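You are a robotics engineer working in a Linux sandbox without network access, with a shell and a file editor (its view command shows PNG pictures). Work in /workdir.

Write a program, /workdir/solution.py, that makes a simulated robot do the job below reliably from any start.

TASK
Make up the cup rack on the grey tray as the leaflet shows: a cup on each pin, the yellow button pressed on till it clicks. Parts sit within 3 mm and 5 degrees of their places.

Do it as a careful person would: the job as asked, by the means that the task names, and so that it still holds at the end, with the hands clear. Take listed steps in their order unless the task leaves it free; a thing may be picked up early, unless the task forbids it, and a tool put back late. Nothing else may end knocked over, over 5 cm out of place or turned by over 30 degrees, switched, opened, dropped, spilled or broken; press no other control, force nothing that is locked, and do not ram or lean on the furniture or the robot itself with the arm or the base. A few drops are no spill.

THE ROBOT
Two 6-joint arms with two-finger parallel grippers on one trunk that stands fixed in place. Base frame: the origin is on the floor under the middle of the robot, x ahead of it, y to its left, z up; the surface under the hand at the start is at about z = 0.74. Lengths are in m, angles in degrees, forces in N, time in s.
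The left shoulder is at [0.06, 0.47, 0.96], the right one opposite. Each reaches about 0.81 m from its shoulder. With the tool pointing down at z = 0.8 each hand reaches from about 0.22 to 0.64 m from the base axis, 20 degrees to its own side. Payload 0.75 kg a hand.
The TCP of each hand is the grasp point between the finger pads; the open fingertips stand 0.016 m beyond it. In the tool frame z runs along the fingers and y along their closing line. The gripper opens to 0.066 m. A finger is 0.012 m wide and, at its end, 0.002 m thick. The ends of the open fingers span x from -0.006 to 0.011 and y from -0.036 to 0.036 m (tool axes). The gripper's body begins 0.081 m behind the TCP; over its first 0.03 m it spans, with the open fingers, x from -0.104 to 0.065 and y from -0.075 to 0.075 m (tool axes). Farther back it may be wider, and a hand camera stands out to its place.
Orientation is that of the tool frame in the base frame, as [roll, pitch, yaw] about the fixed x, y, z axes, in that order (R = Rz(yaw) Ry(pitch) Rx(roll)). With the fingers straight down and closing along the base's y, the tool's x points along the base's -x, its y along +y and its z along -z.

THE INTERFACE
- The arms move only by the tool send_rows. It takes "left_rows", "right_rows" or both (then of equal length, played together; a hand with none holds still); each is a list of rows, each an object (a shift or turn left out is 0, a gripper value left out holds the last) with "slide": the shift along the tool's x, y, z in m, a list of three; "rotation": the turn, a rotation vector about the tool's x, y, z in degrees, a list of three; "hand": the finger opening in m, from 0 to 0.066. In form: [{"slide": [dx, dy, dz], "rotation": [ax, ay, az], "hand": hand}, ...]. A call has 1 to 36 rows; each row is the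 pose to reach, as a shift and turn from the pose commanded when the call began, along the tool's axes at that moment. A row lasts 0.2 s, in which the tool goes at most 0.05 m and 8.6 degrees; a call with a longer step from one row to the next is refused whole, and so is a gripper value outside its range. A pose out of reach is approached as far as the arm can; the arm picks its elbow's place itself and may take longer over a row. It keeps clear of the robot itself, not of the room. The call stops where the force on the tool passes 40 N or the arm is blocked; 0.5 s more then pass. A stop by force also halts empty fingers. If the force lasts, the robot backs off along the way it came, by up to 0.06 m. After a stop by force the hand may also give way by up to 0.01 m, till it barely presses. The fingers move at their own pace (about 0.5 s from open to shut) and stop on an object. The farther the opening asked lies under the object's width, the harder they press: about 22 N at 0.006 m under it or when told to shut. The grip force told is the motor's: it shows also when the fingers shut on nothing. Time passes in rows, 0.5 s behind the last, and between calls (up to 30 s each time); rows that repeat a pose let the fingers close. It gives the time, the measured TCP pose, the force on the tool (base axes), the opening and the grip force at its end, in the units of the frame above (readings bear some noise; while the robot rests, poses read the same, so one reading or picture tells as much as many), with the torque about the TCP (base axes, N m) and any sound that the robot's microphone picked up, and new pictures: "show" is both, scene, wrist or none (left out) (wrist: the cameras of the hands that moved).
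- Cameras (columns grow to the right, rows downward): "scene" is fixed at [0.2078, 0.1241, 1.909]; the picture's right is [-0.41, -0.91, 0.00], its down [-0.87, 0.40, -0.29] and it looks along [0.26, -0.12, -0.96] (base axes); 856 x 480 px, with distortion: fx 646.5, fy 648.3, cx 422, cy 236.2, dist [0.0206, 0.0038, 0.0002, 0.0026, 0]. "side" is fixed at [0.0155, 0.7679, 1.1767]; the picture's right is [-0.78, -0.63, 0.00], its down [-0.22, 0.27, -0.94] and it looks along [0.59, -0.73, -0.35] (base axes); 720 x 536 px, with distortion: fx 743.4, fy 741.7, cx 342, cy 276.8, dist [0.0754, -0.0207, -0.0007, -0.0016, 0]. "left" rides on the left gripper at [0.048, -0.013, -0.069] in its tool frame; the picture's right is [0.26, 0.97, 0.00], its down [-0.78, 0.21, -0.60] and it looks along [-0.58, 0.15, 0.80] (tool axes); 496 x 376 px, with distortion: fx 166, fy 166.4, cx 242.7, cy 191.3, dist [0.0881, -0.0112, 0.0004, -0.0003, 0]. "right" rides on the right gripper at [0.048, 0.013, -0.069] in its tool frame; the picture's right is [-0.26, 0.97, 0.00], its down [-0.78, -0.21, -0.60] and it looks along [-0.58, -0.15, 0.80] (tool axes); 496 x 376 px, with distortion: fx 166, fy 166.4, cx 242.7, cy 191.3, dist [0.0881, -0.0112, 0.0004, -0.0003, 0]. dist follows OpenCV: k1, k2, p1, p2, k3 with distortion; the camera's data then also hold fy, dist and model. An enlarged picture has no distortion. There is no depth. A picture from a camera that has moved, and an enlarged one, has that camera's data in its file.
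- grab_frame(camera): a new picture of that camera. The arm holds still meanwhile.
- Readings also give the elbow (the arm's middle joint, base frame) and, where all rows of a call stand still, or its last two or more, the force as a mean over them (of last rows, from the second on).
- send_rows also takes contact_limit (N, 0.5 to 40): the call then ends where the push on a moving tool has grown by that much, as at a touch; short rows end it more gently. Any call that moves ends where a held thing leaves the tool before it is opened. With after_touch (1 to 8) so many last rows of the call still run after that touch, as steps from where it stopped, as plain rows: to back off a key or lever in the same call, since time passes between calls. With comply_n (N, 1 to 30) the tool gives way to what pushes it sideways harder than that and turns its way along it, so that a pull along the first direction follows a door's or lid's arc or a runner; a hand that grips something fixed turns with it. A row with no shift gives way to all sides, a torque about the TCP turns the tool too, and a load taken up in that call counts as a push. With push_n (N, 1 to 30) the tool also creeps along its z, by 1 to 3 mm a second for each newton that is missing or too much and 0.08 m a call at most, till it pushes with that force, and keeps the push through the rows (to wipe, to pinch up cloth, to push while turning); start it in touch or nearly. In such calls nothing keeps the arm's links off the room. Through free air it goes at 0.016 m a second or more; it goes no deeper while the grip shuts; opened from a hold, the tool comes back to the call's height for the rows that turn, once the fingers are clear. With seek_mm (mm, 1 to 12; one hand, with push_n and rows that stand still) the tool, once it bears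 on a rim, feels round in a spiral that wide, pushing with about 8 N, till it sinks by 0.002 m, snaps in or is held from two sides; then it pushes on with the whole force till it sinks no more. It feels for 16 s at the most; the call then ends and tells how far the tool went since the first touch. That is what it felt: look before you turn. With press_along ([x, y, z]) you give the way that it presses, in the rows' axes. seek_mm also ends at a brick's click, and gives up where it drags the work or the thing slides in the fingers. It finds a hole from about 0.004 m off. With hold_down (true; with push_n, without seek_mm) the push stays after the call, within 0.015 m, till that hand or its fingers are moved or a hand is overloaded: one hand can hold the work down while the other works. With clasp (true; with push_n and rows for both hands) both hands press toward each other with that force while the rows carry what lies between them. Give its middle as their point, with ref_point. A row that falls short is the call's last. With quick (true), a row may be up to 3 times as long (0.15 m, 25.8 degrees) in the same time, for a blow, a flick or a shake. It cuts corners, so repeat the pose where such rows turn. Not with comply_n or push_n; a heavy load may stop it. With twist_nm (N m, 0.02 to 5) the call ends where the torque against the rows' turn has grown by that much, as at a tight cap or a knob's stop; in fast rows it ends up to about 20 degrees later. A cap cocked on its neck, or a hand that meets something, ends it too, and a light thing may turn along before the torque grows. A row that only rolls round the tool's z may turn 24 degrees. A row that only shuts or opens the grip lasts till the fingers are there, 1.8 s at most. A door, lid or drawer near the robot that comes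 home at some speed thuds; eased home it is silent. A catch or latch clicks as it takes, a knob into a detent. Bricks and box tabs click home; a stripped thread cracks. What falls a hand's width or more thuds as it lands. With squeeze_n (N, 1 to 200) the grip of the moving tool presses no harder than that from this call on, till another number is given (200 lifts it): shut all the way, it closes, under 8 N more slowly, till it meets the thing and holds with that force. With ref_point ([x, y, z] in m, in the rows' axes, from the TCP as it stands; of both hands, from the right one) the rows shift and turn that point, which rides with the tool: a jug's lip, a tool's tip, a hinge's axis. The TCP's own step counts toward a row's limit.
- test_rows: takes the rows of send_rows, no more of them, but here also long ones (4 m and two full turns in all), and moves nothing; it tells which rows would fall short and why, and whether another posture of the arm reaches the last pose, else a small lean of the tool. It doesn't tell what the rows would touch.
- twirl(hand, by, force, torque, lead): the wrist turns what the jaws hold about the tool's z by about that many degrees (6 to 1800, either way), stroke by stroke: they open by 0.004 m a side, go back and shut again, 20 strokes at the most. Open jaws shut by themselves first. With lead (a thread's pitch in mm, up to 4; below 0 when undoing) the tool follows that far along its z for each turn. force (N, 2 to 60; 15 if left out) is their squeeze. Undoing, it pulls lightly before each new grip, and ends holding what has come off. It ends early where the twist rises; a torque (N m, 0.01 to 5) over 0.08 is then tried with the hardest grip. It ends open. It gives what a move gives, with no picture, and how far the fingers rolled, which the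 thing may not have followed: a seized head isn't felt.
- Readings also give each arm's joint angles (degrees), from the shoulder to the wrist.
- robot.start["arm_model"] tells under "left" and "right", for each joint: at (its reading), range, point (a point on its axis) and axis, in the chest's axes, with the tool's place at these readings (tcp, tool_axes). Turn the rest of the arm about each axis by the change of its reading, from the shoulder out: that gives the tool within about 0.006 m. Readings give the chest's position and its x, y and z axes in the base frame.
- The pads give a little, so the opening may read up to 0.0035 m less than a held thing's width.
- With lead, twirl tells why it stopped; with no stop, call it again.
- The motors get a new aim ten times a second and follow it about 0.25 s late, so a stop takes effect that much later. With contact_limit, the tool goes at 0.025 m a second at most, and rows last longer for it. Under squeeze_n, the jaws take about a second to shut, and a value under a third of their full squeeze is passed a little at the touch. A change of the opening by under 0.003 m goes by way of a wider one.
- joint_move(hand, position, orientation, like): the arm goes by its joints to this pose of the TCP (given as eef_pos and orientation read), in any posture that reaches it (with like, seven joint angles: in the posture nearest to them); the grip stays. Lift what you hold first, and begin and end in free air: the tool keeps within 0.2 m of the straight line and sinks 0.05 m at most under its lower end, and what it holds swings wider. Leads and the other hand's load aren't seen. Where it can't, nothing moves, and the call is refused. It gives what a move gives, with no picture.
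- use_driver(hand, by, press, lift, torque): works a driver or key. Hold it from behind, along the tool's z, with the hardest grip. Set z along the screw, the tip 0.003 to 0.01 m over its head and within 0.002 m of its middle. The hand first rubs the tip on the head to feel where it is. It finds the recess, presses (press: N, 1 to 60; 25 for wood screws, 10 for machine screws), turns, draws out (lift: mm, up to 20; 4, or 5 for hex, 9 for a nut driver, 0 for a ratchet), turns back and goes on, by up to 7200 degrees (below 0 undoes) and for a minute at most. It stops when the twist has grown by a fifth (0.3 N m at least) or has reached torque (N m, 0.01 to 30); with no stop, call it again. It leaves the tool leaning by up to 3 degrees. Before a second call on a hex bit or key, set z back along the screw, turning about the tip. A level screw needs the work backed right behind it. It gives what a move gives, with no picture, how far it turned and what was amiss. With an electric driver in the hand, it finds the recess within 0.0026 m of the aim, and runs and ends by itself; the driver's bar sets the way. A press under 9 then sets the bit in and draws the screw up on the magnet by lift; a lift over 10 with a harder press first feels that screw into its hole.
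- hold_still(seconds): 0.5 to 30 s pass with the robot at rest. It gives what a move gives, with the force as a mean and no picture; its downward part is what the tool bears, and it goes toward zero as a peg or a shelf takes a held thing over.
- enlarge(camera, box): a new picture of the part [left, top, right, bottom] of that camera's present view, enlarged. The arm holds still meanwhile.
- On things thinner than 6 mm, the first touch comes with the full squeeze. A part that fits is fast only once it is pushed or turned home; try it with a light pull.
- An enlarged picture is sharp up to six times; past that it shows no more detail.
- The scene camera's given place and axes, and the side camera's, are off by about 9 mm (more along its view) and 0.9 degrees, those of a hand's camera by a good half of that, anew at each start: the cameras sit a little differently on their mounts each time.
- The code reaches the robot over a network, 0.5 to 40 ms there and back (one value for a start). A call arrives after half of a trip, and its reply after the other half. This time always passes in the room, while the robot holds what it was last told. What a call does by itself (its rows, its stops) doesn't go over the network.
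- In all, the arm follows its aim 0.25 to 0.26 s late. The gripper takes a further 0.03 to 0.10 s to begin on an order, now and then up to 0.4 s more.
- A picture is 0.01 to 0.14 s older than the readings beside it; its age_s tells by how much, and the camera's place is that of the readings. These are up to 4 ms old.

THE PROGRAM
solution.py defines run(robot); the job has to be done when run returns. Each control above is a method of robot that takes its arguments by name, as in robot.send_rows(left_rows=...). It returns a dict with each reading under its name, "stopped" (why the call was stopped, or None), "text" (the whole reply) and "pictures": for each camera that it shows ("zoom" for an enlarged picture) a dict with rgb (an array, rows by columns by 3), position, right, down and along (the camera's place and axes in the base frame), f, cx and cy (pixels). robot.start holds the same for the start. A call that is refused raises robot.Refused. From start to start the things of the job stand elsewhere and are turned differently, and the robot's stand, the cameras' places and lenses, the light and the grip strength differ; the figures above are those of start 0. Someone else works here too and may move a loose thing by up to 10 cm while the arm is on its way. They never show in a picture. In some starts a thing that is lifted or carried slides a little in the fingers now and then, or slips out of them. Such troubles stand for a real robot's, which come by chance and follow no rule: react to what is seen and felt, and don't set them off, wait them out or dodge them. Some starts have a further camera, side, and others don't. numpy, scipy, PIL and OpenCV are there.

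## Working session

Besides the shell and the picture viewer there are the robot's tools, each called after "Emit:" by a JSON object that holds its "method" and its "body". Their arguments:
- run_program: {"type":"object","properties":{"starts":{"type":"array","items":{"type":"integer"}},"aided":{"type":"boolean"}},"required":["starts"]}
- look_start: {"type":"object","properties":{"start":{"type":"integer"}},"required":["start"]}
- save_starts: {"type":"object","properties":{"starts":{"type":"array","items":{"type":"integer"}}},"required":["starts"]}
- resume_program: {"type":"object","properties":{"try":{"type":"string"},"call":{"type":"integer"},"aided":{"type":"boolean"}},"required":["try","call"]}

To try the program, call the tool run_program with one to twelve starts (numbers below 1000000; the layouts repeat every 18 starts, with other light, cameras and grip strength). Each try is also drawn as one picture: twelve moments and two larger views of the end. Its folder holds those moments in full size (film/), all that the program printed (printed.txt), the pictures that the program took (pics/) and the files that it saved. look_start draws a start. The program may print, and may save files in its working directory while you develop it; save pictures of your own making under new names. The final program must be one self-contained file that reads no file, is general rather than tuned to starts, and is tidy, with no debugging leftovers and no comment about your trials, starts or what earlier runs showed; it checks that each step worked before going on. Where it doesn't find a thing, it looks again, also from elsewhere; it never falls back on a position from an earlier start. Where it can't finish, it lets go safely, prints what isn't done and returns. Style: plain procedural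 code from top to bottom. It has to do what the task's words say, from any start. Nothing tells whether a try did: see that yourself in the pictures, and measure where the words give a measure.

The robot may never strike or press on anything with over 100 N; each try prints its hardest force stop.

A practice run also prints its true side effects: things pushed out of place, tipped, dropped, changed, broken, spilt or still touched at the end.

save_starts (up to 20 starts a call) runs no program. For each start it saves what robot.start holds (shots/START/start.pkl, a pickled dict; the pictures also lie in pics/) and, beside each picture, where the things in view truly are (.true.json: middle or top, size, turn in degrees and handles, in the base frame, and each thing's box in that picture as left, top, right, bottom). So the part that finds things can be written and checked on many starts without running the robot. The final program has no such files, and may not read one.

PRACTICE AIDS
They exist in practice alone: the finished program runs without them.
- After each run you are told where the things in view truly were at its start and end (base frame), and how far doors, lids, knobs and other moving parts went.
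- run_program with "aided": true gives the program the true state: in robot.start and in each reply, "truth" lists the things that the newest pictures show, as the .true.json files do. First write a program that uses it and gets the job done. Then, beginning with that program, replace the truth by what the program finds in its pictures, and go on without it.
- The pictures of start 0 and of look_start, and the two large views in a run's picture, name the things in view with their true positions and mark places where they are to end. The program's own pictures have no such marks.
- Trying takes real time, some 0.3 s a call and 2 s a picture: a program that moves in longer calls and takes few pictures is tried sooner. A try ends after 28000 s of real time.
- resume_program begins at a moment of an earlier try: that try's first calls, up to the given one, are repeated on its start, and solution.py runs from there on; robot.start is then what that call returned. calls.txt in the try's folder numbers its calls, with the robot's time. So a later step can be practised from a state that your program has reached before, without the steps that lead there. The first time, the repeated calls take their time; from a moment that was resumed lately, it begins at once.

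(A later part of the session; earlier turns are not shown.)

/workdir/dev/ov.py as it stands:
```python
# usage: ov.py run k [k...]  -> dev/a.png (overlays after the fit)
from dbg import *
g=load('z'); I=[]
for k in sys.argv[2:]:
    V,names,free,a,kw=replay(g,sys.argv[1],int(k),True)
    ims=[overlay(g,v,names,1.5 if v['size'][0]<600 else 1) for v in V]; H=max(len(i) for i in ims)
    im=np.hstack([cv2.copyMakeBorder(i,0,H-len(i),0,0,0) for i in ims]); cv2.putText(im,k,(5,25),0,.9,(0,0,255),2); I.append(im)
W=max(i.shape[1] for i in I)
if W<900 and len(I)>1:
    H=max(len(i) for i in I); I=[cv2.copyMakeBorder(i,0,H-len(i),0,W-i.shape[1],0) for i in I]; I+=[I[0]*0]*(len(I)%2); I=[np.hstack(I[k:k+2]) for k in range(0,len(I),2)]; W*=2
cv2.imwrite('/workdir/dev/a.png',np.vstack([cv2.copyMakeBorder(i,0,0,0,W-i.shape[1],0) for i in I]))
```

```bash
cd /workdir; for s in 19 22 26 32; do echo "#### $s"; grep -E "try_plan|survey|slide_bar|look_with|<< find|press|Trace" runs/017_start$s/trace.txt | cut -c1-330 | awk '/== survey/{n++; if(n>4 && !/!!/) next} {print}' | head -48; done
```

```text
#### 19
[0 c4 16s] << find ('tray', array([ 479.8, -144.3]))
[0 c4 19s] << find ('leaflet', array([ 709.1, -108.3]))
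[0 c4 20s] << find ('block', array([ 454.2, -464.9]))
[0 c4 20s] << find ('bar', array([ 619. , -217.6]))
[0 c4 20s] << find ('button', array([ 322.3, -333. ]))
[0 c4 20s] << find ('cup 1', array([461.7, 197.3]))
[0 c4 20s] << find ('cup 2', array([649.8, 103. ]))
[0 c4 20s] << find ('cup 3', array([ 292.5, -189.9]))
[0 c4 21s] << find ('cup 4', array([567.8, 100.2]))
[0 c4 21s] << find ('cup 5', array([287.8, 178.4]))
[1 c6 27s] == survey pin 1:140/0.79 pin 2:141/0.80 pin 3:144/0.80 pin 4:147/0.76 pin 5:149/0.76 LOST []
[3 c8 34s] << look_with_hand (True, 'left', -42)
[5 c11 47s] << look_with_hand (True, 'right', -42)
[6 c15 60s] == survey tray:119/0.75 leaflet:100/0.84 bar:88/0.89 block:49/0.78 button:10/0.83 cup 1:22/0.90 cup 2:21/0.89 cup 3:20/0.87 cup 4:21/0.87 cup 5:22/0.85 pin 1:140/0.79 pin 2:141/0.82 pin 3:144/0.80 pin 4:146/0.77 pin 5:150/0.77 LOST []
[6 c15 60s] >> try_plan cost=3.4 hand=right name=bar height=10 lean=20 turn=0 seat tray [ 0.  0. 20.]
[16 c40 132s] << try_plan (True, 'bar')
[17 c45 143s] == survey tray:119/0.69 leaflet:99/0.84 block:50/0.79 button:10/0.82 cup 1:22/0.90 cup 2:21/0.90 cup 3:20/0.88 cup 4:21/0.87 cup 5:22/0.86 pin 1:140/0.80 pin 2:141/0.82 pin 3:144/0.81 pin 4:146/0.78 pin 5:150/0.77 bar:397/0.59 LOST []
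[17 c45 143s] >> try_plan cost=2.2 hand=right name=button height=10 lean=5 turn=-10.5 seat tray [-46.2 105.   18. ]
[26 c74 199s] << press (True, ['snap'])
[27 c79 209s] << try_plan (True, 'button')
[28 c84 223s] == survey tray:117/0.69 leaflet:99/0.84 block:50/0.80 cup 1:22/0.90 cup 2:21/0.88 cup 3:20/0.86 cup 4:20/0.86 cup 5:22/0.86 pin 1:140/0.73 pin 2:141/0.79 pin 3:144/0.81 pin 4:147/0.32!! pin 5:150/0.77 pin 4:147/0.32!! bar:397/0.59 button:44/0.62 pin 4:118/0.17!! pin 4:116/0.20!! pin 4:109/0.19!! pin 4:106/0.14!! pi
[28 c85 225s] << find ('pin 4', 'lost')
[28 c86 227s] << find ('pin 4', 'lost')
[28 c87 229s] << find ('pin 4', 'lost')
[28 c88 230s] << find ('pin 4', 'lost')
[28 c89 233s] << find ('pin 4', 'lost')
[28 c90 234s] << find ('pin 4', 'lost')
[28 c91 236s] << find ('pin 4', 'lost')
[28 c92 238s] << find ('pin 4', 'lost')
[28 c93 239s] << find ('pin 4', 'lost')
[28 c94 241s] << find ('pin 4', 'lost')
[29 c96 248s] << find ('pin 4', 'lost')
[29 c96 248s] << look_with_hand (True, 'left', -45)
[30 c99 259s] << find ('pin 4', 'lost')
[30 c99 259s] << look_with_hand (True, 'right', -45)
[31 c102 269s] << find ('pin 4', 'lost')
[31 c102 269s] << look_with_hand (True, 'left', -5)
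[32 c105 280s] << find ('pin 4', 'lost')
[32 c105 280s] << look_with_hand (True, 'right', -5)
[33 c108 292s] << find ('pin 4', 'lost')
[33 c108 292s] << look_with_hand (True, 'left', -70)
[34 c111 305s] << find ('pin 4', 'lost')
[34 c111 305s] << look_with_hand (True, 'right', -70)
[34 c111 306s] >> try_plan cost=0.1 hand=right name=pin 3 height=100 lean=20 turn=23.3 seat bar [   0. -140.    1.]
[48 c152 374s] << try_plan (True, 'pin 3')
[48 c154 380s] << find ('pin 4', 'lost')
[49 c156 383s] == survey tray:112/0.69 leaflet:99/0.84 block:53/0.81 cup 1:22/0.90 cup 2:21/0.88 cup 3:20/0.88 cup 4:19/0.87 cup 5:22/0.86 pin 1:139/0.79 pin 2:141/0.82 pin 5:150/0.78 pin 4:144/0.03!! pin 4:146/0.76 bar:366/0.56 button:44/0.61 pin 3:117/0.77 LOST []
[49 c156 384s] >> try_plan cost=0.4 hand=right name=pin 5 height=100 lean=20 turn=16.1 seat bar [  0. -70.   1.]
#### 22
[0 c3 12s] << find ('tray', array([520.1, -36.6]))
[0 c3 13s] << find ('leaflet', array([646.5,  -7.1]))
[0 c3 14s] << find ('block', array([ 609.3, -333.3]))
[0 c3 15s] << find ('bar', array([331.7,  57.9]))
[0 c3 15s] << find ('button', array([ 358.2, -301.8]))
[0 c3 16s] << find ('cup 1', array([466.2, 207.4]))
[0 c3 16s] << find ('cup 2', array([576.6, 273.2]))
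[0 c3 17s] << find ('cup 3', array([432.6, 361.5]))
[0 c3 17s] << find ('cup 4', array([620.8, 378.1]))
[0 c3 17s] << find ('cup 5', array([721.4, 386.5]))
[1 c5 23s] == survey pin 1:193/0.60 pin 2:192/0.56 pin 3:191/0.51 pin 4:199/0.61 pin 5:196/0.64 LOST []
[3 c7 29s] << look_with_hand (True, 'left', -42)
[5 c10 44s] << look_with_hand (True, 'right', -42)
[6 c14 56s] == survey tray:204/0.65 leaflet:164/0.66 bar:158/0.84 block:91/0.71 button:19/0.78 cup 1:36/0.91 cup 2:36/0.91 cup 3:37/0.91 cup 4:37/0.87 cup 5:37/0.86 pin 1:193/0.59 pin 2:192/0.60 pin 3:191/0.54 pin 4:199/0.48 pin 5:196/0.35!! pin 5:196/0.35!! LOST ['pin 5']
[6 c15 58s] << find ('pin 5', 'lost')
[6 c16 60s] << find ('pin 5', 'lost')
[6 c17 61s] << find ('pin 5', 'lost')
[6 c18 63s] << find ('pin 5', 'lost')
[6 c19 65s] << find ('pin 5', 'lost')
[6 c20 67s] << find ('pin 5', 'lost')
[6 c21 69s] << find ('pin 5', 'lost')
[6 c22 71s] << find ('pin 5', 'lost')
[6 c23 73s] << find ('pin 5', 'lost')
[6 c24 75s] << find ('pin 5', 'lost')
[7 c26 81s] << find ('pin 5', array([ 579. , -259.9]))
[7 c26 81s] << look_with_hand (True, 'left', -45)
[7 c26 81s] >> try_plan cost=2.8 hand=right name=bar height=10 lean=28 turn=0 seat tray [ 0.  0. 20.]
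[18 c52 154s] << try_plan (True, 'bar')
[18 c55 166s] << find ('pin 5', 'lost')
[19 c57 170s] == survey tray:204/0.66 leaflet:164/0.65 block:88/0.70 button:19/0.78 cup 1:36/0.91 cup 2:36/0.91 cup 3:37/0.92 cup 4:37/0.88 pin 5:47/0.21!! cup 5:37/0.87 pin 1:191/0.61 pin 2:191/0.58 pin 3:189/0.33!! pin 4:198/0.31!! pin 3:189/0.35!! pin 3:198/0.31!! pin 3:195/0.31!! pin 4:189/0.35!! pin 4:198/0.31!! pin 4:195/0
[19 c58 172s] << find ('pin 3', 'lost')
[19 c58 172s] << find ('pin 4', 'lost')
[19 c58 172s] << find ('pin 5', 'lost')
[19 c59 174s] << find ('pin 3', 'lost')
[19 c59 174s] << find ('pin 4', 'lost')
[19 c59 174s] << find ('pin 5', 'lost')
[19 c60 176s] << find ('pin 3', 'lost')
[19 c60 176s] << find ('pin 4', 'lost')
[19 c60 176s] << find ('pin 5', 'lost')
[19 c61 177s] << find ('pin 3', 'lost')
[19 c61 177s] << find ('pin 4', 'lost')
[19 c61 178s] << find ('pin 5', 'lost')
[19 c62 179s] << find ('pin 3', 'lost')
[19 c62 179s] << find ('pin 4', 'lost')
[19 c62 179s] << find ('pin 5', 'lost')
[19 c63 181s] << find ('pin 3', 'lost')
[19 c63 181s] << find ('pin 4', 'lost')
[19 c63 181s] << find ('pin 5', 'lost')
#### 26
[0 c3 11s] << find ('tray', array([498.4,   7.8]))
[0 c3 12s] << find ('leaflet', array([730.4,  21.4]))
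[0 c3 13s] << find ('block', array([ 460.5, -273.9]))
[0 c3 14s] << find ('bar', array([653.5, 245.2]))
[0 c3 14s] << find ('button', array([ 680.3, -175.6]))
[0 c3 14s] << find ('cup 1', array([639.3,  15. ]))
[0 c3 15s] << find ('cup 2', array([508.5, 370.8]))
[0 c3 15s] << find ('cup 3', array([440.4, 362.2]))
[0 c3 16s] << find ('cup 4', array([353.2, 284.7]))
[0 c3 16s] << find ('cup 5', array([329.5, -27.9]))
[1 c5 23s] == survey pin 1:177/0.67 pin 2:169/0.64 pin 3:161/0.63 pin 4:177/0.70 pin 5:172/0.71 LOST []
[3 c7 28s] << look_with_hand (True, 'left', -42)
[5 c10 41s] << look_with_hand (True, 'right', -42)
[6 c14 52s] == survey tray:206/0.80 leaflet:134/0.97 bar:150/0.91 block:96/0.74 button:17/0.75 cup 1:36/0.94 cup 2:37/0.93 cup 3:37/0.90 cup 4:36/0.90 cup 5:33/0.82 pin 1:175/0.69 pin 2:168/0.64 pin 3:159/0.62 pin 4:175/0.72 pin 5:171/0.70 LOST []
[6 c14 55s] >> slide_bar cost=6.9 hand=left name=bar height=10
[9 c27 90s] << slide_bar (np.True_, array([ 17.9, -20.1,  -0. ,  -0. ,   0. ,   8.4]))
[9 c29 99s] << find ('bar', array([607.4, 375.5]))
[10 c31 103s] == survey tray:206/0.80 leaflet:134/0.97 bar:151/0.44!! block:96/0.74 button:17/0.75 cup 1:36/0.94 cup 2:37/0.93 cup 3:37/0.90 cup 4:36/0.90 cup 5:33/0.82 pin 1:176/0.69 pin 2:169/0.65 pin 3:161/0.59 pin 4:176/0.71 pin 5:172/0.71 LOST []
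[10 c31 103s] >> try_plan cost=6.0 hand=left name=bar height=10 lean=28 turn=0 seat tray [ 0.  0. 20.]
[20 c59 174s] << try_plan (True, 'bar')
[21 c64 189s] == survey tray:206/0.77 leaflet:134/0.96 block:95/0.74 button:17/0.73 cup 1:36/0.93 cup 2:37/0.93 cup 3:37/0.91 cup 4:36/0.90 cup 5:33/0.82 pin 1:175/0.71 pin 2:167/0.65 pin 3:159/0.68 pin 4:175/0.74 pin 5:171/0.74 bar:497/0.60 LOST []
[21 c64 189s] >> try_plan cost=5.6 hand=right name=button height=10 lean=37 turn=12.7 seat tray [-46.2 105.   18. ]
[21 c68 200s] << try_plan (False, 'button')
[22 c73 217s] >> try_plan cost=7.1 hand=right name=button height=10 lean=33 turn=17.7 seat tray [-46.2 105.   18. ]
[22 c77 228s] << try_plan (False, 'button')
[23 c82 242s] >> try_plan cost=8.5 hand=right name=button height=10 lean=41 turn=22.7 seat tray [-46.2 105.   18. ]
[23 c86 254s] << try_plan (False, 'button')
[24 c91 267s] >> try_plan cost=10.6 hand=right name=button height=10 lean=37 turn=12.7 seat tray [-46.2 105.   18. ]
[24 c95 280s] << try_plan (False, 'button')
[25 c100 294s] >> try_plan cost=11.7 hand=right name=button height=10 lean=44 turn=-11.3 seat tray [-46.2 105.   18. ]
[25 c104 304s] << try_plan (False, 'button')
[26 c109 319s] >> try_plan cost=13.1 hand=right name=button height=10 lean=33 turn=17.7 seat tray [-46.2 105.   18. ]
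[26 c113 330s] << try_plan (False, 'button')
[27 c118 345s] >> try_plan cost=14.5 hand=right name=button height=10 lean=41 turn=22.7 seat tray [-46.2 105.   18. ]
[27 c122 355s] << try_plan (False, 'button')
#### 32
[0 c3 14s] << find ('tray', array([486.7, 102. ]))
[0 c3 16s] << find ('leaflet', array([709.5,  18.2]))
[0 c3 16s] << find ('block', array([ 506.5, -237.8]))
[0 c3 17s] << find ('bar', array([637.7, 174.9]))
[0 c3 17s] << find ('button', array([622.3, -26.5]))
[0 c3 17s] << find ('cup 1', array([723.4, 345.3]))
[0 c3 17s] << find ('cup 2', array([506.3, 526.4]))
[0 c3 17s] << find ('cup 3', array([359.5, 395.6]))
[0 c3 17s] << find ('cup 4', array([373.3, 289.2]))
[0 c3 17s] << find ('cup 5', array([277.5, 243. ]))
[1 c5 24s] == survey pin 1:185/0.76 pin 2:187/0.74 pin 3:191/0.79 pin 4:191/0.77 pin 5:195/0.75 LOST []
[3 c7 31s] << look_with_hand (True, 'left', -42)
[5 c10 45s] << look_with_hand (True, 'right', -42)
[6 c14 57s] == survey tray:241/0.88 leaflet:161/0.93 bar:182/0.88 block:104/0.88 button:21/0.70 cup 1:46/0.94 cup 2:48/0.89 cup 3:45/0.86 cup 4:42/0.80 cup 5:41/0.66 pin 1:185/0.77 pin 2:185/0.75 pin 3:191/0.80 pin 4:191/0.77 pin 5:195/0.75 LOST []
[6 c14 60s] >> slide_bar cost=2.7 hand=left name=bar height=10
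[9 c28 94s] << slide_bar (np.True_, array([ -7.2, -12.2,   0. ,   0. ,  -0. ,  -0.9]))
[10 c32 106s] == survey tray:241/0.89 leaflet:161/0.93 bar:189/0.80 block:104/0.88 button:21/0.70 cup 1:46/0.94 cup 2:48/0.89 cup 3:45/0.86 cup 4:42/0.80 cup 5:41/0.66 pin 1:185/0.77 pin 2:185/0.75 pin 3:191/0.80 pin 4:192/0.77 pin 5:195/0.75 LOST []
[10 c32 106s] >> try_plan cost=1.5 hand=left name=bar height=10 lean=20 turn=0 seat tray [ 0.  0. 20.]
[20 c55 168s] << try_plan (True, 'bar')
[21 c60 181s] == survey tray:242/0.86 leaflet:161/0.92 block:104/0.88 button:21/0.70 cup 1:46/0.94 cup 2:48/0.89 cup 3:45/0.86 cup 4:42/0.80 cup 5:41/0.65 pin 1:186/0.76 pin 2:187/0.75 pin 3:192/0.80 pin 4:192/0.80 pin 5:196/0.75 bar:462/0.76 LOST []
[21 c60 181s] >> try_plan cost=17.8 hand=right name=button height=10 lean=44 turn=80.6 seat None [310.   0. 740.]
[31 c86 239s] << try_plan (True, 'button')
[32 c91 253s] >> try_plan cost=1.6 hand=left name=button height=10 lean=20 turn=48.5 seat tray [-46.2 105.   18. ]
[41 c118 310s] << press (True, ['snap'])
[42 c123 319s] << try_plan (True, 'button')
[43 c127 331s] >> try_plan cost=5.5 hand=right name=pin 3 height=100 lean=20 turn=13.9 seat bar [   0. -140.    1.]
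[53 c157 382s] << try_plan (True, 'pin 3')
[54 c162 394s] >> try_plan cost=0.4 hand=left name=pin 3 height=100 lean=27 turn=22.0 seat bar [  0. 140.   1.]
[64 c192 446s] << try_plan (True, 'pin 3')
[65 c196 456s] >> try_plan cost=5.7 hand=right name=pin 5 height=100 lean=20 turn=21.4 seat bar [   0. -140.    1.]
[75 c225 499s] << try_plan (True, 'pin 5')
[76 c230 511s] >> try_plan cost=0.7 hand=left name=pin 5 height=100 lean=27 turn=36.2 seat bar [ 0. 70.  1.]
[86 c257 554s] << try_plan (True, 'pin 5')
[87 c261 564s] >> try_plan cost=4.3 hand=right name=pin 4 height=100 lean=41 turn=-3.0 seat bar [0. 0. 1.]
[101 c305 640s] << try_plan (True, 'pin 4')
[102 c310 653s] >> try_plan cost=0.0 hand=right name=pin 2 height=100 lean=20 turn=14.4 seat bar [   0. -140.    1.]
[116 c354 726s] << try_plan (True, 'pin 2')
[117 c359 737s] >> try_plan cost=1.1 hand=right name=pin 1 height=100 lean=27 turn=32.3 seat bar [  0. -70.   1.]
[128 c385 794s] << try_plan (True, 'pin 1')
[129 c390 832s] == survey tray:221/0.86 leaflet:161/0.93 block:115/0.91 cup 1:46/0.94 cup 2:48/0.89 cup 3:45/0.85 cup 4:42/0.81 cup 5:41/0.67 bar:298/0.71 button:50/0.61 pin 1:132/0.31!! pin 2:137/0.35!! pin 3:123/0.67 pin 4:129/0.34!! pin 5:127/0.51 pin 1:129/0.32!! pin 1:137/0.31!! pin 1:132/0.31!! pin 2:129/0.32!! pin 2:137/0
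[129 c391 835s] << find ('pin 1', 'lost')
[129 c391 835s] << find ('pin 2', 'lost')
[129 c391 835s] << find ('pin 4', 'lost')
[129 c392 837s] << find ('pin 1', 'lost')
[129 c392 837s] << find ('pin 2', 'lost')
[129 c392 837s] << find ('pin 4', 'lost')
[129 c393 839s] << find ('pin 1', 'lost')
[129 c393 840s] << find ('pin 2', 'lost')
```

```bash
cd /workdir && tail -1 runs/017_start*/trace.txt | cut -c1-120; grep -A12 -m1 "name=button" runs/017_start26/trace.txt | cut -c1-230; echo; sed -n '/>> try_plan cost=1.1 hand=right name=pin 1/,/== survey/p' runs/017_start32/trace.txt | cut -c1-230
```

```text
[21 c64 189s] >> try_plan cost=5.6 hand=right name=button height=10 lean=37 turn=12.7 seat tray [-46.2 105.   18. ]
[21 c65 196s]     send_rows r {'n': 36} t144 [ 651.  -184.3  883.7] F [1.4, 0.9, 3.1] w46.0 0.0   
[21 c66 198s]     send_rows r {'n': 6} t145 [ 641.3 -189.4  786.4] F [2.7, 1.2, 3.1] w46.0 0.0   
[21 c66 198s]       err [ -2.1   3.3 -11.2] dq [  6.4  14.6  -9.1 -23.1   5.   13.8] q [27. 51. 69. -7. 25.  9.] way [ 1  1  1 -1 -1  1]
[21 c66 198s] << travel (True, 'right')
[21 c68 200s] << approach False
[21 c68 200s] << pick False
[21 c68 200s] << try_plan (False, 'button')
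[21 c69 208s]     send_rows r {'n': 36} t153 [ 179.4 -714.8 1072.8] F [-1.0, 5.1, -3.9] w46.0 0.1   
[21 c70 210s]     send_rows r {'n': 5} t155 [ 150.3 -765.9 1071.6] F [0.1, 6.3, -3.5] w46.0 0.0   
[21 c70 210s]       err [4.3 1.5 0.5] dq [-3.  -6.4  6.3 18.1 -8.9 -8.1] q [-75. -16. 105.   3.  81.  -3.] way [-1  1 -1  1 -1 -1]
[21 c70 210s] << travel (True, 'right')
[22 c73 216s] == survey tray:206/0.78 leaflet:134/0.96 block:95/0.74 button:17/0.74 cup 1:35/0.93 cup 2:37/0.93 cup 3:37/0.91 cup 4:36/0.90 cup 5:33/0.83 pin 1:175/0.72 pin 2:167/0.65 pin 3:159/0.68 pin 4:175/0.75 pin 5:171/0.75 b

[117 c359 737s] >> try_plan cost=1.1 hand=right name=pin 1 height=100 lean=27 turn=32.3 seat bar [  0. -70.   1.]
[117 c360 743s]     send_rows r {'n': 32} t513 [ 515.5 -188.3  938.6] F [-4.9, -4.3, 0.2] w36.2 0.1   
[117 c360 743s]       err [-0.9  9.3  5.2] dq [10.2 -0.  -7.6 -4.6 -0.8 -1.6] q [32. 21. 89. -1. 43.  2.] way [ 1  1 -1 -1 -1 -1]
[117 c360 743s] << travel (True, 'right')
[118 c362 746s]   locate right 0.77 step [-0.9  0.   0.3 -0.   0.4  0.1] sd [0.7 0.7 0.5 0.1 0.1 0.1] tray:149/0.8 bar:90/0.8 block:152/1.0 pin 1:436/0.7 pin 2:183/0.8 pin 4:72/0.7
[118 c363 747s]     send_rows r {'n': 5} t515 [ 522.8 -191.5  921.2] F [-0.5, 1.0, 2.8] w36.2 0.0   
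[118 c363 747s]       err [0.3 2.5 2.3] dq [ 1.8 -0.1 -3.5  1.3  0.7  0.8] q [31. 23. 89. -0. 41.  2.] way [-1  1  1  1 -1 -1]
[118 c364 749s]     send_rows r {'n': 7} t517 [ 544.2 -180.3  871.3] F [-10.2, -4.6, 1.3] w36.2 0.0   
[118 c364 749s]       err [0.6 1.2 0.1] dq [ 0.9  1.  -1.3 -0.7 -1.9  2.6] q [31. 31. 86. -1. 36.  2.] way [-1  1 -1  1 -1 -1]
[119 c366 751s]   locate right 0.74 step [ 0.2 -0.6 -0.7 -0.1  0.2  0.1] sd [0.7 0.7 0.4 0.1 0.1 0.1] tray:151/0.8 bar:37/0.6 block:151/0.9 pin 1:504/0.7 pin 2:77/0.8
[119 c367 752s]     send_rows r {'n': 3} t518 [ 549.  -178.2  862. ] F [-9.4, -5.9, 0.9] w36.2 0.1   
[119 c367 752s]       err [0.5 0.6 1. ] dq [-0.1  1.1 -4.9  1.4  5.7 -1.2] q [31. 33. 84. -1. 36.  2.] way [-1  1 -1 -1 -1 -1]
[119 c367 752s] << approach True
[119 c368 753s]     send_rows r {'n': 2} t520 [ 550.5 -178.2  862.4] F [-3.0, -1.0, 1.9] w15.4 24.0   
[119 c369 756s]     send_rows r {'n': 10} t522 [ 549.  -180.7  888. ] F [0.7, 0.8, -8.2] w15.4 24.0   
[119 c369 756s]       err [-2.3 -3.5 -6.4] dq [-1.   2.9  6.1 -2.  -3.  -1.3] q [31. 31. 83. -1. 40.  2.] way [-1 -1 -1 -1  1 -1]
[119 c369 756s] << pick True
[120 c370 757s]   locate pin 1 0.73 step [ 1.7  1.1 -0.2  0.6 -0.2  0.1] sd [0.4 0.3 0.3 0.2 0.5 1.5] pin 1:199/0.7
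[120 c371 764s]     send_rows r {'n': 22} t527 [491.7  38.3 911.6] F [-14.1, -15.7, -4.5] w15.4 23.7   
[120 c371 764s]       err [ 3.6 -1.2  0.9] dq [ -0.9  11.2 -24.3  -6.4  14.1   8. ] q [ 48.  56.  32.   6.  67. -14.] way [ 1  1 -1  1 -1 -1]
[120 c371 764s] << travel (True, 'right')
[121 c373 766s]   locate pin 1 0.76 step [-0.3  0.3 -0.2 -0.   0.5  0. ] sd [0.1 0.1 0.2 0.1 0.2 1.5] pin 1:354/0.8
[122 c373 766s]   locate right 0.71 step [-0.6  0.3  0.5  0.1 -0.2  0. ] sd [0.9 1.  0.5 0.1 0.1 0.2] tray:233/0.9 bar:281/0.8 button:32/0.7 pin 2:56/0.4 pin 3:23/0.5 cup 3:57/0.5 pin 4:220/0.7 cup 4:76/0.6 pin 5:67/0.8
[122 c374 767s]     send_rows r {'n': 4} t529 [488.1  36.7 896.1] F [17.1, 19.6, -1.6] w15.4 23.6   
[122 c374 767s]       err [ 0.  -0.9 -3.3] dq [ 0.6  5.4 -5.5 -3.5  3.4  4.3] q [ 48.  55.  37.   6.  63. -15.] way [ 1 -1  1  1 -1 -1]
[123 c376 769s]   locate pin 1 0.76 step [-0. -0.  0.  0.  0.  0.] sd [0.1 0.1 0.2 0.1 0.2 1.5] pin 1:348/0.8
[124 c376 769s]   locate right 0.73 step [-0.2 -0.1 -0.2 -0.   0.2  0. ] sd [0.8 0.9 0.5 0.1 0.1 0.2] tray:257/0.9 bar:258/0.8 button:32/0.7 pin 2:93/0.7 pin 3:12/0.4 cup 3:57/0.5 pin 4:151/0.7 cup 4:76/0.6 pin 5:34/0.6
[124 c377 771s]     send_rows r {'n': 2} t530 [486.9  37.1 890.9] F [15.6, 18.6, -2.1] w15.4 24.3   
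[124 c377 771s]       err [-0.6  0.1 -0.1] dq [ 0.5  0.3 -0.6  0.2  1.2 -1.8] q [ 48.  54.  40.   7.  61. -16.] way [-1 -1  1  1 -1 -1]
[124 c378 774s]     send_rows r {'n': 6} t532 [487.1  36.6 877.3] F [3.0, 4.0, 0.2] w15.4 24.3   
[124 c378 774s]       err [-0.   0.3  1.3] dq [ 0.1 -5.7  9.4  0.9 -7.  -1.1] q [ 48.  54.  43.   7.  58. -16.] way [-1  1  1  1 -1 -1]
[124 c379 776s]     send_rows r {'n': 3} t533 [487.4  36.4 871.1] F [1.5, 1.7, 0.1] w15.4 24.2   
[124 c379 776s]       err [0.6 0.3 4.1] dq [-0.1 -9.1 11.4  0.4 -7.7 -0.8] q [ 48.  54.  44.   7.  57. -16.] way [-1  1  1  1 -1 -1]
[125 c381 779s]   locate pin 1 0.76 step [ 0.2  0.  -0.   0.  -0.1  0. ] sd [0.2 0.1 0.2 0.1 0.2 1.5] pin 1:373/0.8
[126 c381 779s]   locate right 0.77 step [-0.1  0.6 -0.   0.1 -0.2 -0.1] sd [0.8 0.9 0.5 0.1 0.1 0.2] tray:301/0.9 bar:255/0.9 button:31/0.8 pin 2:101/0.7 pin 3:6/0.9 cup 3:59/0.4 pin 4:108/0.7 cup 4:81/0.6 pin 5:18/0.8
[126 c381 779s] << off_seat pin 1 1.6 [ 0.4  1.   1.1  0.4 -0.8]
[126 c381 779s] << lower (True, array([ 0.4,  1. ,  1.1,  0.4, -0.8]))
[126 c382 782s]     send_rows r {'n': 2} t535 [487.6  35.9 871.3] F [1.5, 0.3, -0.2] w33.2 0.1   
[126 c383 788s]     send_rows r {'n': 11} t537 [467.    1.8 947.5] F [11.4, 12.9, -0.2] w33.2 0.1   
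[126 c383 788s]       err [-2.1 -1.   4.7] dq [  0.4 -10.1  10.4   1.7  -4.1  -1.5] q [ 47.  39.  56.   7.  58. -17.] way [-1 -1  1  1  1 -1]
[127 c385 791s]   locate right 0.56 step [ 0.6 -0.5  0.3 -0.2  0.3  0.2] sd [0.6 0.8 0.4 0.1 0.1 0.1] tray:389/0.8 bar:293/0.7 button:68/0.6 pin 1:387/0.3 cup 1:24/0.5 pin 2:281/0.5 cup 3:38/0.5 pin 4:221/0.4 cup 4:59/0.7 pin 5:12
[128 c385 794s]   locate right 0.56 step [ 0.7 -1.   0.4 -0.3  0.3  0.3] sd [0.7 0.9 0.5 0.1 0.1 0.2] tray:389/0.8 bar:295/0.7 button:68/0.6 pin 1:387/0.3 cup 1:24/0.5 pin 2:282/0.5 cup 3:37/0.5 pin 4:221/0.4 cup 4:59/0.7 pin 5:12
[128 c385 794s] << try_plan (True, 'pin 1')
[128 c386 823s]     send_rows r {'n': 36} t549 [ 152.4 -756.4 1060.2] F [2.2, -7.0, 3.0] w33.2 0.1   
[128 c387 825s]     send_rows r {'n': 3} t550 [ 152.3 -756.3 1060.1] F [1.9, -6.2, 2.3] w33.2 0.1   
[128 c387 825s]       err [-2.7  4.5 -8.8] dq [-6.4 -4.7 20.4  6.5 -8.2 -6.2] q [-73. -17. 108.   1.  80.   2.] way [-1 -1  1 -1  1  1]
[128 c387 825s] << travel (True, 'right')
[129 c390 832s] == survey tray:221/0.86 leaflet:161/0.93 block:115/0.91 cup 1:46/0.94 cup 2:48/0.89 cup 3:45/0.85 cup 4:42/0.81 cup 5:41/0.67 bar:298/0.71 button:50/0.61 pin 1:132/0.31!! pin 2:137/0.35!! pin 3:123/0.67 pin 4:129/0tail: option used in invalid context -- 1
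```

View /workdir/runs/017_start32/film.png

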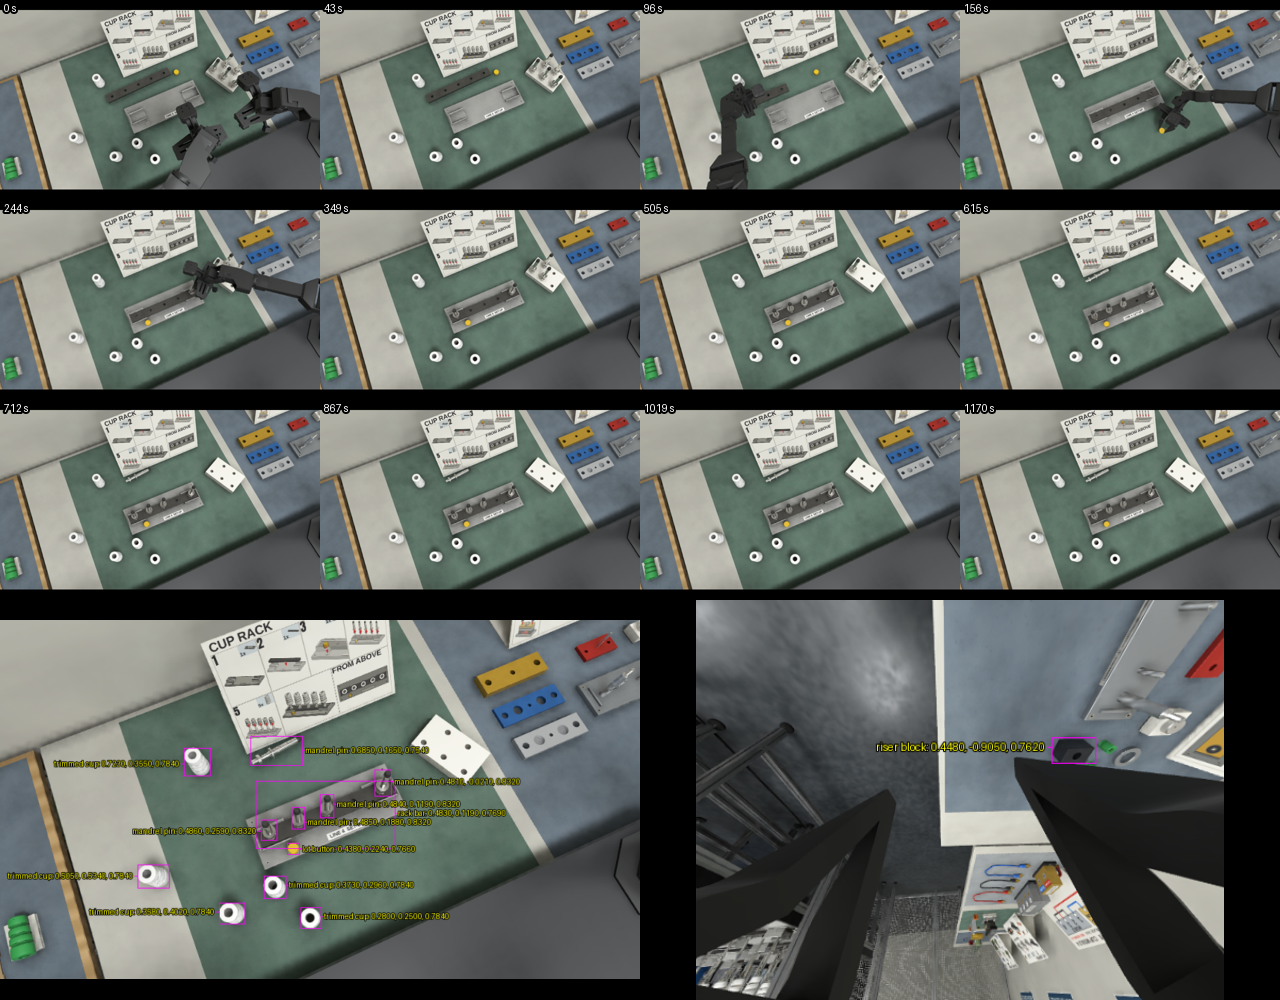

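```bash
cd /workdir/dev && python3 ov.py 017_start32 126 128 129; sed -n '/^\[129 c390/,$p' ../runs/017_start32/trace.txt | grep -v "<< find" | head -70 | cut -c1-200
```

```text
[129 c390 832s] == survey tray:221/0.86 leaflet:161/0.93 block:115/0.91 cup 1:46/0.94 cup 2:48/0.89 cup 3:45/0.85 cup 4:42/0.81 cup 5:41/0.67 bar:298/0.71 button:50/0.61 pin 1:132/0.31!! pin 2:137/0.3
[129 c401 877s]     send_rows l {'n': 26} t561 [ 333.3  213.1 1005.3] F [-3.6, 5.4, -1.9] w65.9 0.0   
[129 c401 877s]       err [ 1.8 -1.7  6.2] dq [-3.  -4.3 -5.6  6.1 -0.8 -2.1] q [-45.  -2. 103.   3.  70.   1.] way [-1  1 -1  1 -1  1]
[129 c401 877s] << travel (True, 'left')
[130 c402 879s]   locate left 0.69 step [-1.5 -0.4 -0.7  0.  -0.1  0. ] sd [1.  0.9 1.  0.2 0.2 0.1] tray:161/0.6 bar:117/0.7 block:20/0.8 button:21/0.8 cup 1:38/0.8 pin 3:70/0.4 cup 3:28/0.9 cup 4:72
[130 c402 879s] << look_with_hand (True, 'left', -45)
[130 c403 899s]     send_rows l {'n': 26} t567 [ 148.2  761.7 1062.4] F [2.2, 2.6, -0.3] w65.9 0.0   
[130 c403 899s]       err [ 1.1 -2.4 -6.7] dq [ 2.4  4.7  7.1 -9.   1.2 -1.3] q [ 72. -14. 105.   1.  83.  -1.] way [ 1 -1  1 -1  1 -1]
[130 c403 899s] << travel (True, 'left')
[130 c404 913s]     send_rows r {'n': 26} t573 [ 333.1 -196.5 1008. ] F [-4.7, -5.4, -2.4] w65.9 0.0   
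[130 c404 913s]       err [2.3 2.1 9.6] dq [ 2.8 -6.3 -9.4 -6.2  1.9 -4.6] q [ 46.  -1. 102.  -1.  69.   1.] way [ 1  1 -1 -1 -1 -1]
[130 c404 913s] << travel (True, 'right')
[131 c405 915s]   locate right 0.64 step [ 0.1 -0.5  0.5 -0.1 -0.   0.1] sd [1.3 1.3 1.3 0.2 0.2 0.2] tray:74/0.4 bar:63/0.7 block:118/0.8 cup 1:22/0.6
[131 c405 915s] << look_with_hand (True, 'right', -45)
[131 c406 931s]     send_rows r {'n': 26} t580 [ 155.8 -757.1 1062.5] F [1.9, -6.7, 2.9] w65.9 0.2   
[131 c406 931s]       err [ 0.2  3.9 -7. ] dq [-3.3  0.  12.3  9.2 -1.8  2.6] q [-72. -16. 107.   1.  81.   3.] way [-1 -1  1  1  1  1]
[131 c406 931s] << travel (True, 'right')
[131 c407 946s]     send_rows l {'n': 20} t584 [ 436.6  446.7 1003.7] F [-7.4, 1.7, -2.2] w65.9 0.2   
[131 c407 946s]       err [1.4 1.  4.1] dq [ 1.7 -2.4 -4.4 -0.2  1.5  2.9] q [ -5.  -1. 102.   2.  70.   1.] way [-1  1 -1  1  1 -1]
[131 c407 946s] << travel (True, 'left')
[132 c408 948s]   locate left 0.52 step [ 0.4 -1.2 -2.3  0.5  0.2 -0. ] sd [1.1 1.1 1.1 0.2 0.2 0.2] tray:125/0.6 bar:91/0.4 button:45/0.7 cup 1:32/0.7 cup 2:49/0.9 pin 3:118/0.3 cup 3:14/0.4 pin 5:82
[133 c408 949s]   locate left 0.62 step [  3.6 -10.7  -7.7  -1.2  -0.1  -0.5] sd [1.4 1.8 1.5 0.4 0.3 0.2] tray:124/0.7 bar:90/0.6 button:45/0.8 cup 1:33/0.5 cup 2:48/0.9 pin 3:117/0.5 cup 3:14/0.1 pi
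[133 c408 949s] << look_with_hand (True, 'left', -5)
[133 c409 963s]     send_rows l {'n': 21} t591 [ 151.7  775.7 1060.5] F [-2.2, -3.8, -5.1] w65.9 0.0   
[133 c409 963s]       err [-4.5 -2.2 -1.5] dq [ 6.3 -7.2 10.2 -0.1 -4.3  5.6] q [ 73. -13. 104.   1.  81.   1.] way [ 1 -1 -1  1  1 -1]
[133 c409 963s] << travel (True, 'left')
[133 c410 967s]     send_rows r {'n': 20} t595 [ 441.1 -429.7  999.7] F [-7.3, -1.3, -3.4] w65.9 0.0   
[133 c410 967s]       err [ 0.8  1.5 -0.1] dq [ 1.3 -0.6  1.5  1.6 -5.   1.7] q [  6.  -1. 103.  -0.  68.   3.] way [ 1  1 -1 -1  1  1]
[133 c410 967s] << travel (True, 'right')
[134 c411 968s]   locate right 0.68 step [ 0.2  0.2  0.6  0.2  0.  -0. ] sd [1.5 1.4 1.4 0.3 0.3 0.3] tray:21/0.1 block:163/0.9
[134 c411 969s] << look_with_hand (True, 'right', -5)
[134 c412 973s]     send_rows r {'n': 22} t601 [ 153.5 -761.1 1063.3] F [-0.1, -0.7, -4.4] w65.9 0.0   
[134 c412 973s]       err [-1.5  0.4 -6.3] dq [-1.1  3.9  7.6 -1.9 -3.1  2.5] q [-72. -16. 107.   0.  81.   3.] way [-1 -1 -1 -1  1  1]
[134 c412 973s] << travel (True, 'right')
[134 c413 979s]     send_rows l {'n': 28} t607 [200.4 135.1 997.6] F [-1.6, 7.5, -2.3] w65.9 0.0   
[134 c413 979s]       err [-0.3 -3.8  5. ] dq [-10.3   0.3  -9.3  15.5   2.6 -13.1] q [-68.  -3. 106.   2.  69.   3.] way [-1  1 -1  1  1 -1]
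[134 c413 979s] << travel (True, 'left')
[135 c414 981s]   locate left 0.62 step [ 5.6  6.5  2.4  1.1  0.3 -0.1] sd [1.6 1.4 1.5 0.3 0.2 0.2] tray:188/0.5 bar:138/0.8 block:52/0.8 button:32/0.3 pin 3:70/0.4 cup 4:39/1.0 pin 5:103/0.5 cup 5:8
[135 c414 981s] << look_with_hand (True, 'left', -70)
[135 c415 986s]     send_rows l {'n': 30} t615 [ 150.   779.3 1061.3] F [-0.9, -5.0, -4.0] w65.9 0.0   
[135 c415 986s]       err [-0.7 -2.4 -2.6] dq [  7.4  -2.1   6.6 -12.5  -0.3   6.2] q [ 73. -12. 103.   1.  82.   1.] way [ 1 -1 -1 -1  1 -1]
[135 c415 986s] << travel (True, 'left')
[135 c416 993s]     send_rows r {'n': 30} t622 [ 194.5 -108.3 1005.7] F [-2.8, -7.6, -3.1] w65.9 0.0   
[135 c416 993s]       err [1.3 3.1 8.1] dq [  6.7  -4.2  -9.2 -14.2   1.2   7.1] q [ 70.  -1. 102.  -2.  69.   2.] way [ 1  1 -1 -1  1  1]
[135 c416 993s] << travel (True, 'right')
[136 c417 995s]   locate right 0.62 step [-0.3 -0.8  0.1 -0.2  0.   0.1] sd [1.4 1.3 1.3 0.2 0.2 0.2] tray:113/0.5 bar:54/0.8 block:110/0.8 button:11/0.5 cup 1:21/0.5 cup 2:20/0.3 pin 3:42/0.6 cup 3:2
[136 c417 995s] << look_with_hand (True, 'right', -70)
[136 c417 995s] >> try_plan cost=inf
[136 c417 995s] << try_plan (False, None)
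[136 c418 1000s]     send_rows r {'n': 32} t630 [ 154.6 -758.1 1065.1] F [0.0, -2.9, -1.5] w65.9 0.0   
[136 c418 1000s]       err [-0.9  3.1 -3.9] dq [-8.1 -0.6  7.1 12.7  2.1 -7.7] q [-73. -16. 107.   1.  81.   2.] way [-1 -1 -1  1  1  1]
[136 c418 1000s] << travel (True, 'right')
[137 c421 1006s] == survey tray:232/0.66 leaflet:161/0.93 block:115/0.91 cup 1:46/0.94 cup 2:48/0.88 cup 3:45/0.86 cup 4:42/0.82 cup 5:41/0.66 pin 1:185/0.09!! pin 1:187/0.03!! pin 1:191/0.02!! pin 1:
[137 c432 1035s]     send_rows l {'n': 26} t643 [335.9 216.7 995.9] F [-4.3, 3.1, -0.5] w65.9 0.0   
[137 c432 1035s]       err [ 2.9 -3.7  0.4] dq [-3.8  6.8 -8.5  5.5 -0.8  2.8] q [-44.  -1. 104.   2.  69.   3.] way [-1  1  1  1 -1  1]
[137 c432 1035s] << travel (True, 'left')
[138 c433 1037s]   locate left 0.77 step [0.2 2.9 0.8 0.3 0.  0.4] sd [1.1 1.1 1.1 0.2 0.2 0.2] tray:184/0.6 bar:141/0.8 block:22/0.8 cup 1:39/0.7 cup 3:29/1.0 cup 4:73/0.9 cup 5:50/0.9
[138 c433 1037s] << look_with_hand (True, 'left', -45)
[138 c434 1041s]     send_rows l {'n': 26} t650 [ 150.4  778.6 1060.5] F [0.1, -0.2, -4.9] w65.9 0.1   
[138 c434 1041s]       err [-0.4 -1.4 -4. ] dq [ 3.1  3.8  2.9 -5.3  3.4 -1.6] q [ 73. -11. 103.   2.  82.  -0.] way [ 1 -1 -1 -1  1 -1]
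[138 c434 1041s] << travel (True, 'left')
[138 c435 1048s]     send_rows r {'n': 27} t656 [ 331.2 -192.9 1001.6] F [-3.9, -5.4, -1.9] w65.9 0.1   
[138 c435 1048s]       err [0.5 5.6 3.1] dq [ 8.4 -1.1 -3.  -6.5 -8.7 -2.8] q [ 46.  -0. 102.  -1.  68.   2.] way [ 1  1 -1 -1 -1 -1]
[138 c435 1048s] << travel (True, 'right')
[139 c436 1049s]   locate right 0.64 step [ 0.  -0.9  0.3 -0.  -0.   0.1] sd [1.2 1.3 1.3 0.2 0.2 0.2] tray:77/0.4 bar:65/0.7 block:117/0.8 cup 1:22/0.6
[139 c436 1050s] << look_with_hand (True, 'right', -45)
[139 c437 1055s]     send_rows r {'n': 26} t662 [ 152.7 -757.8 1063.2] F [2.8, -6.6, 2.8] w65.9 0.1   
[139 c437 1055s]       err [-2.8  3.5 -6. ] dq [-9.4 -0.2 10.5 10.   1.7 -1.7] q [-73. -16. 107.   1.  81.   2.] way [-1 -1  1  1  1  1]
[139 c437 1055s] << travel (True, 'right')
[139 c438 1060s]     send_rows l {'n': 20} t667 [440.4 451.5 997. ] F [-7.8, 1.4, -2.8] w65.9 0.1   
```

View /workdir/dev/a.png

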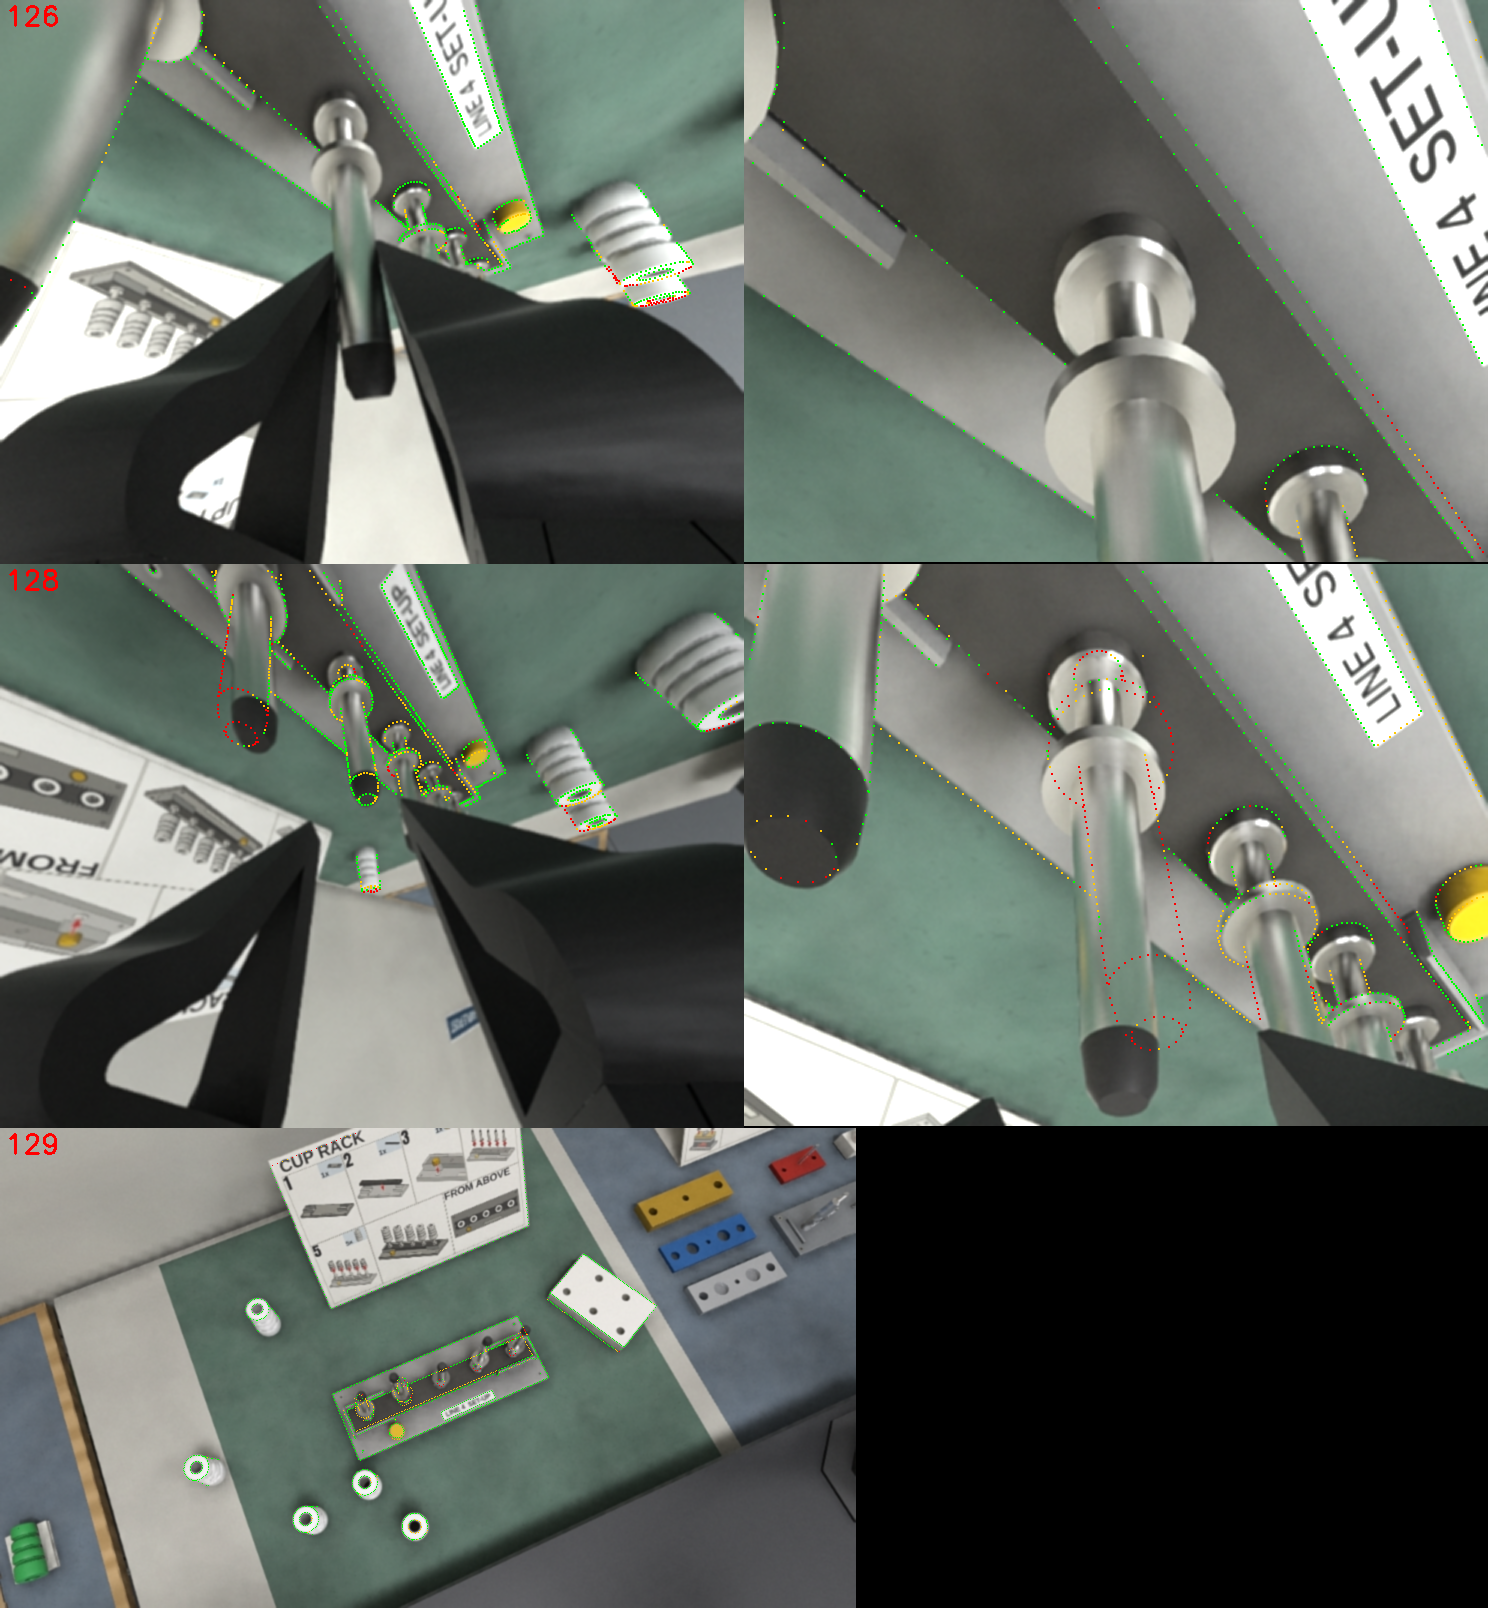

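```bash
cd /workdir/runs/017_start32 && ls pics | grep png | awk -F_ '$1>=380 && $1<=404' | tr '\n' ' '; sed -n '380,404p' calls.txt | cut -c1-150; cd pics; python3 - <<'E'
import cv2,glob,numpy as np
F=[f for f in sorted(glob.glob('*.png')) if 384<=int(f.split('_')[0])<=402]
I=[]
for f in F[:16]:
    im=cv2.resize(cv2.imread(f),(480,300)); cv2.putText(im,f,(5,20),0,.6,(0,0,255),2); I.append(im)
I+=[I[0]*0]*(16-len(I))
cv2.imwrite('/workdir/dev/a.png',np.vstack([np.hstack(I[k:k+4]) for k in range(0,16,4)]))
E
```

```text
384_right.png 385_zoom.png 389_right.png 390_zoom.png 393_scene.png 394_zoom.png 395_zoom.png 397_right.png 398_zoom.png 401_right.png 402_zoom.png 380 533.0 s grab_frame
381 533.0 s enlarge
382 534.6 s send_rows
383 537.4 s send_rows
384 537.4 s grab_frame
385 537.4 s enlarge
386 548.9 s send_rows
387 550.0 s send_rows
388 550.0 s grab_frame
389 550.3 s enlarge
390 550.4 s enlarge
391 550.6 s enlarge
392 550.9 s enlarge
393 551.2 s enlarge
394 551.5 s enlarge
395 551.8 s enlarge
396 552.3 s enlarge
397 552.9 s enlarge
398 553.3 s enlarge
399 553.6 s enlarge
400 554.4 s enlarge
401 560.7 s send_rows
402 560.8 s grab_frame
403 567.3 s send_rows
404 573.1 s send_rows
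```

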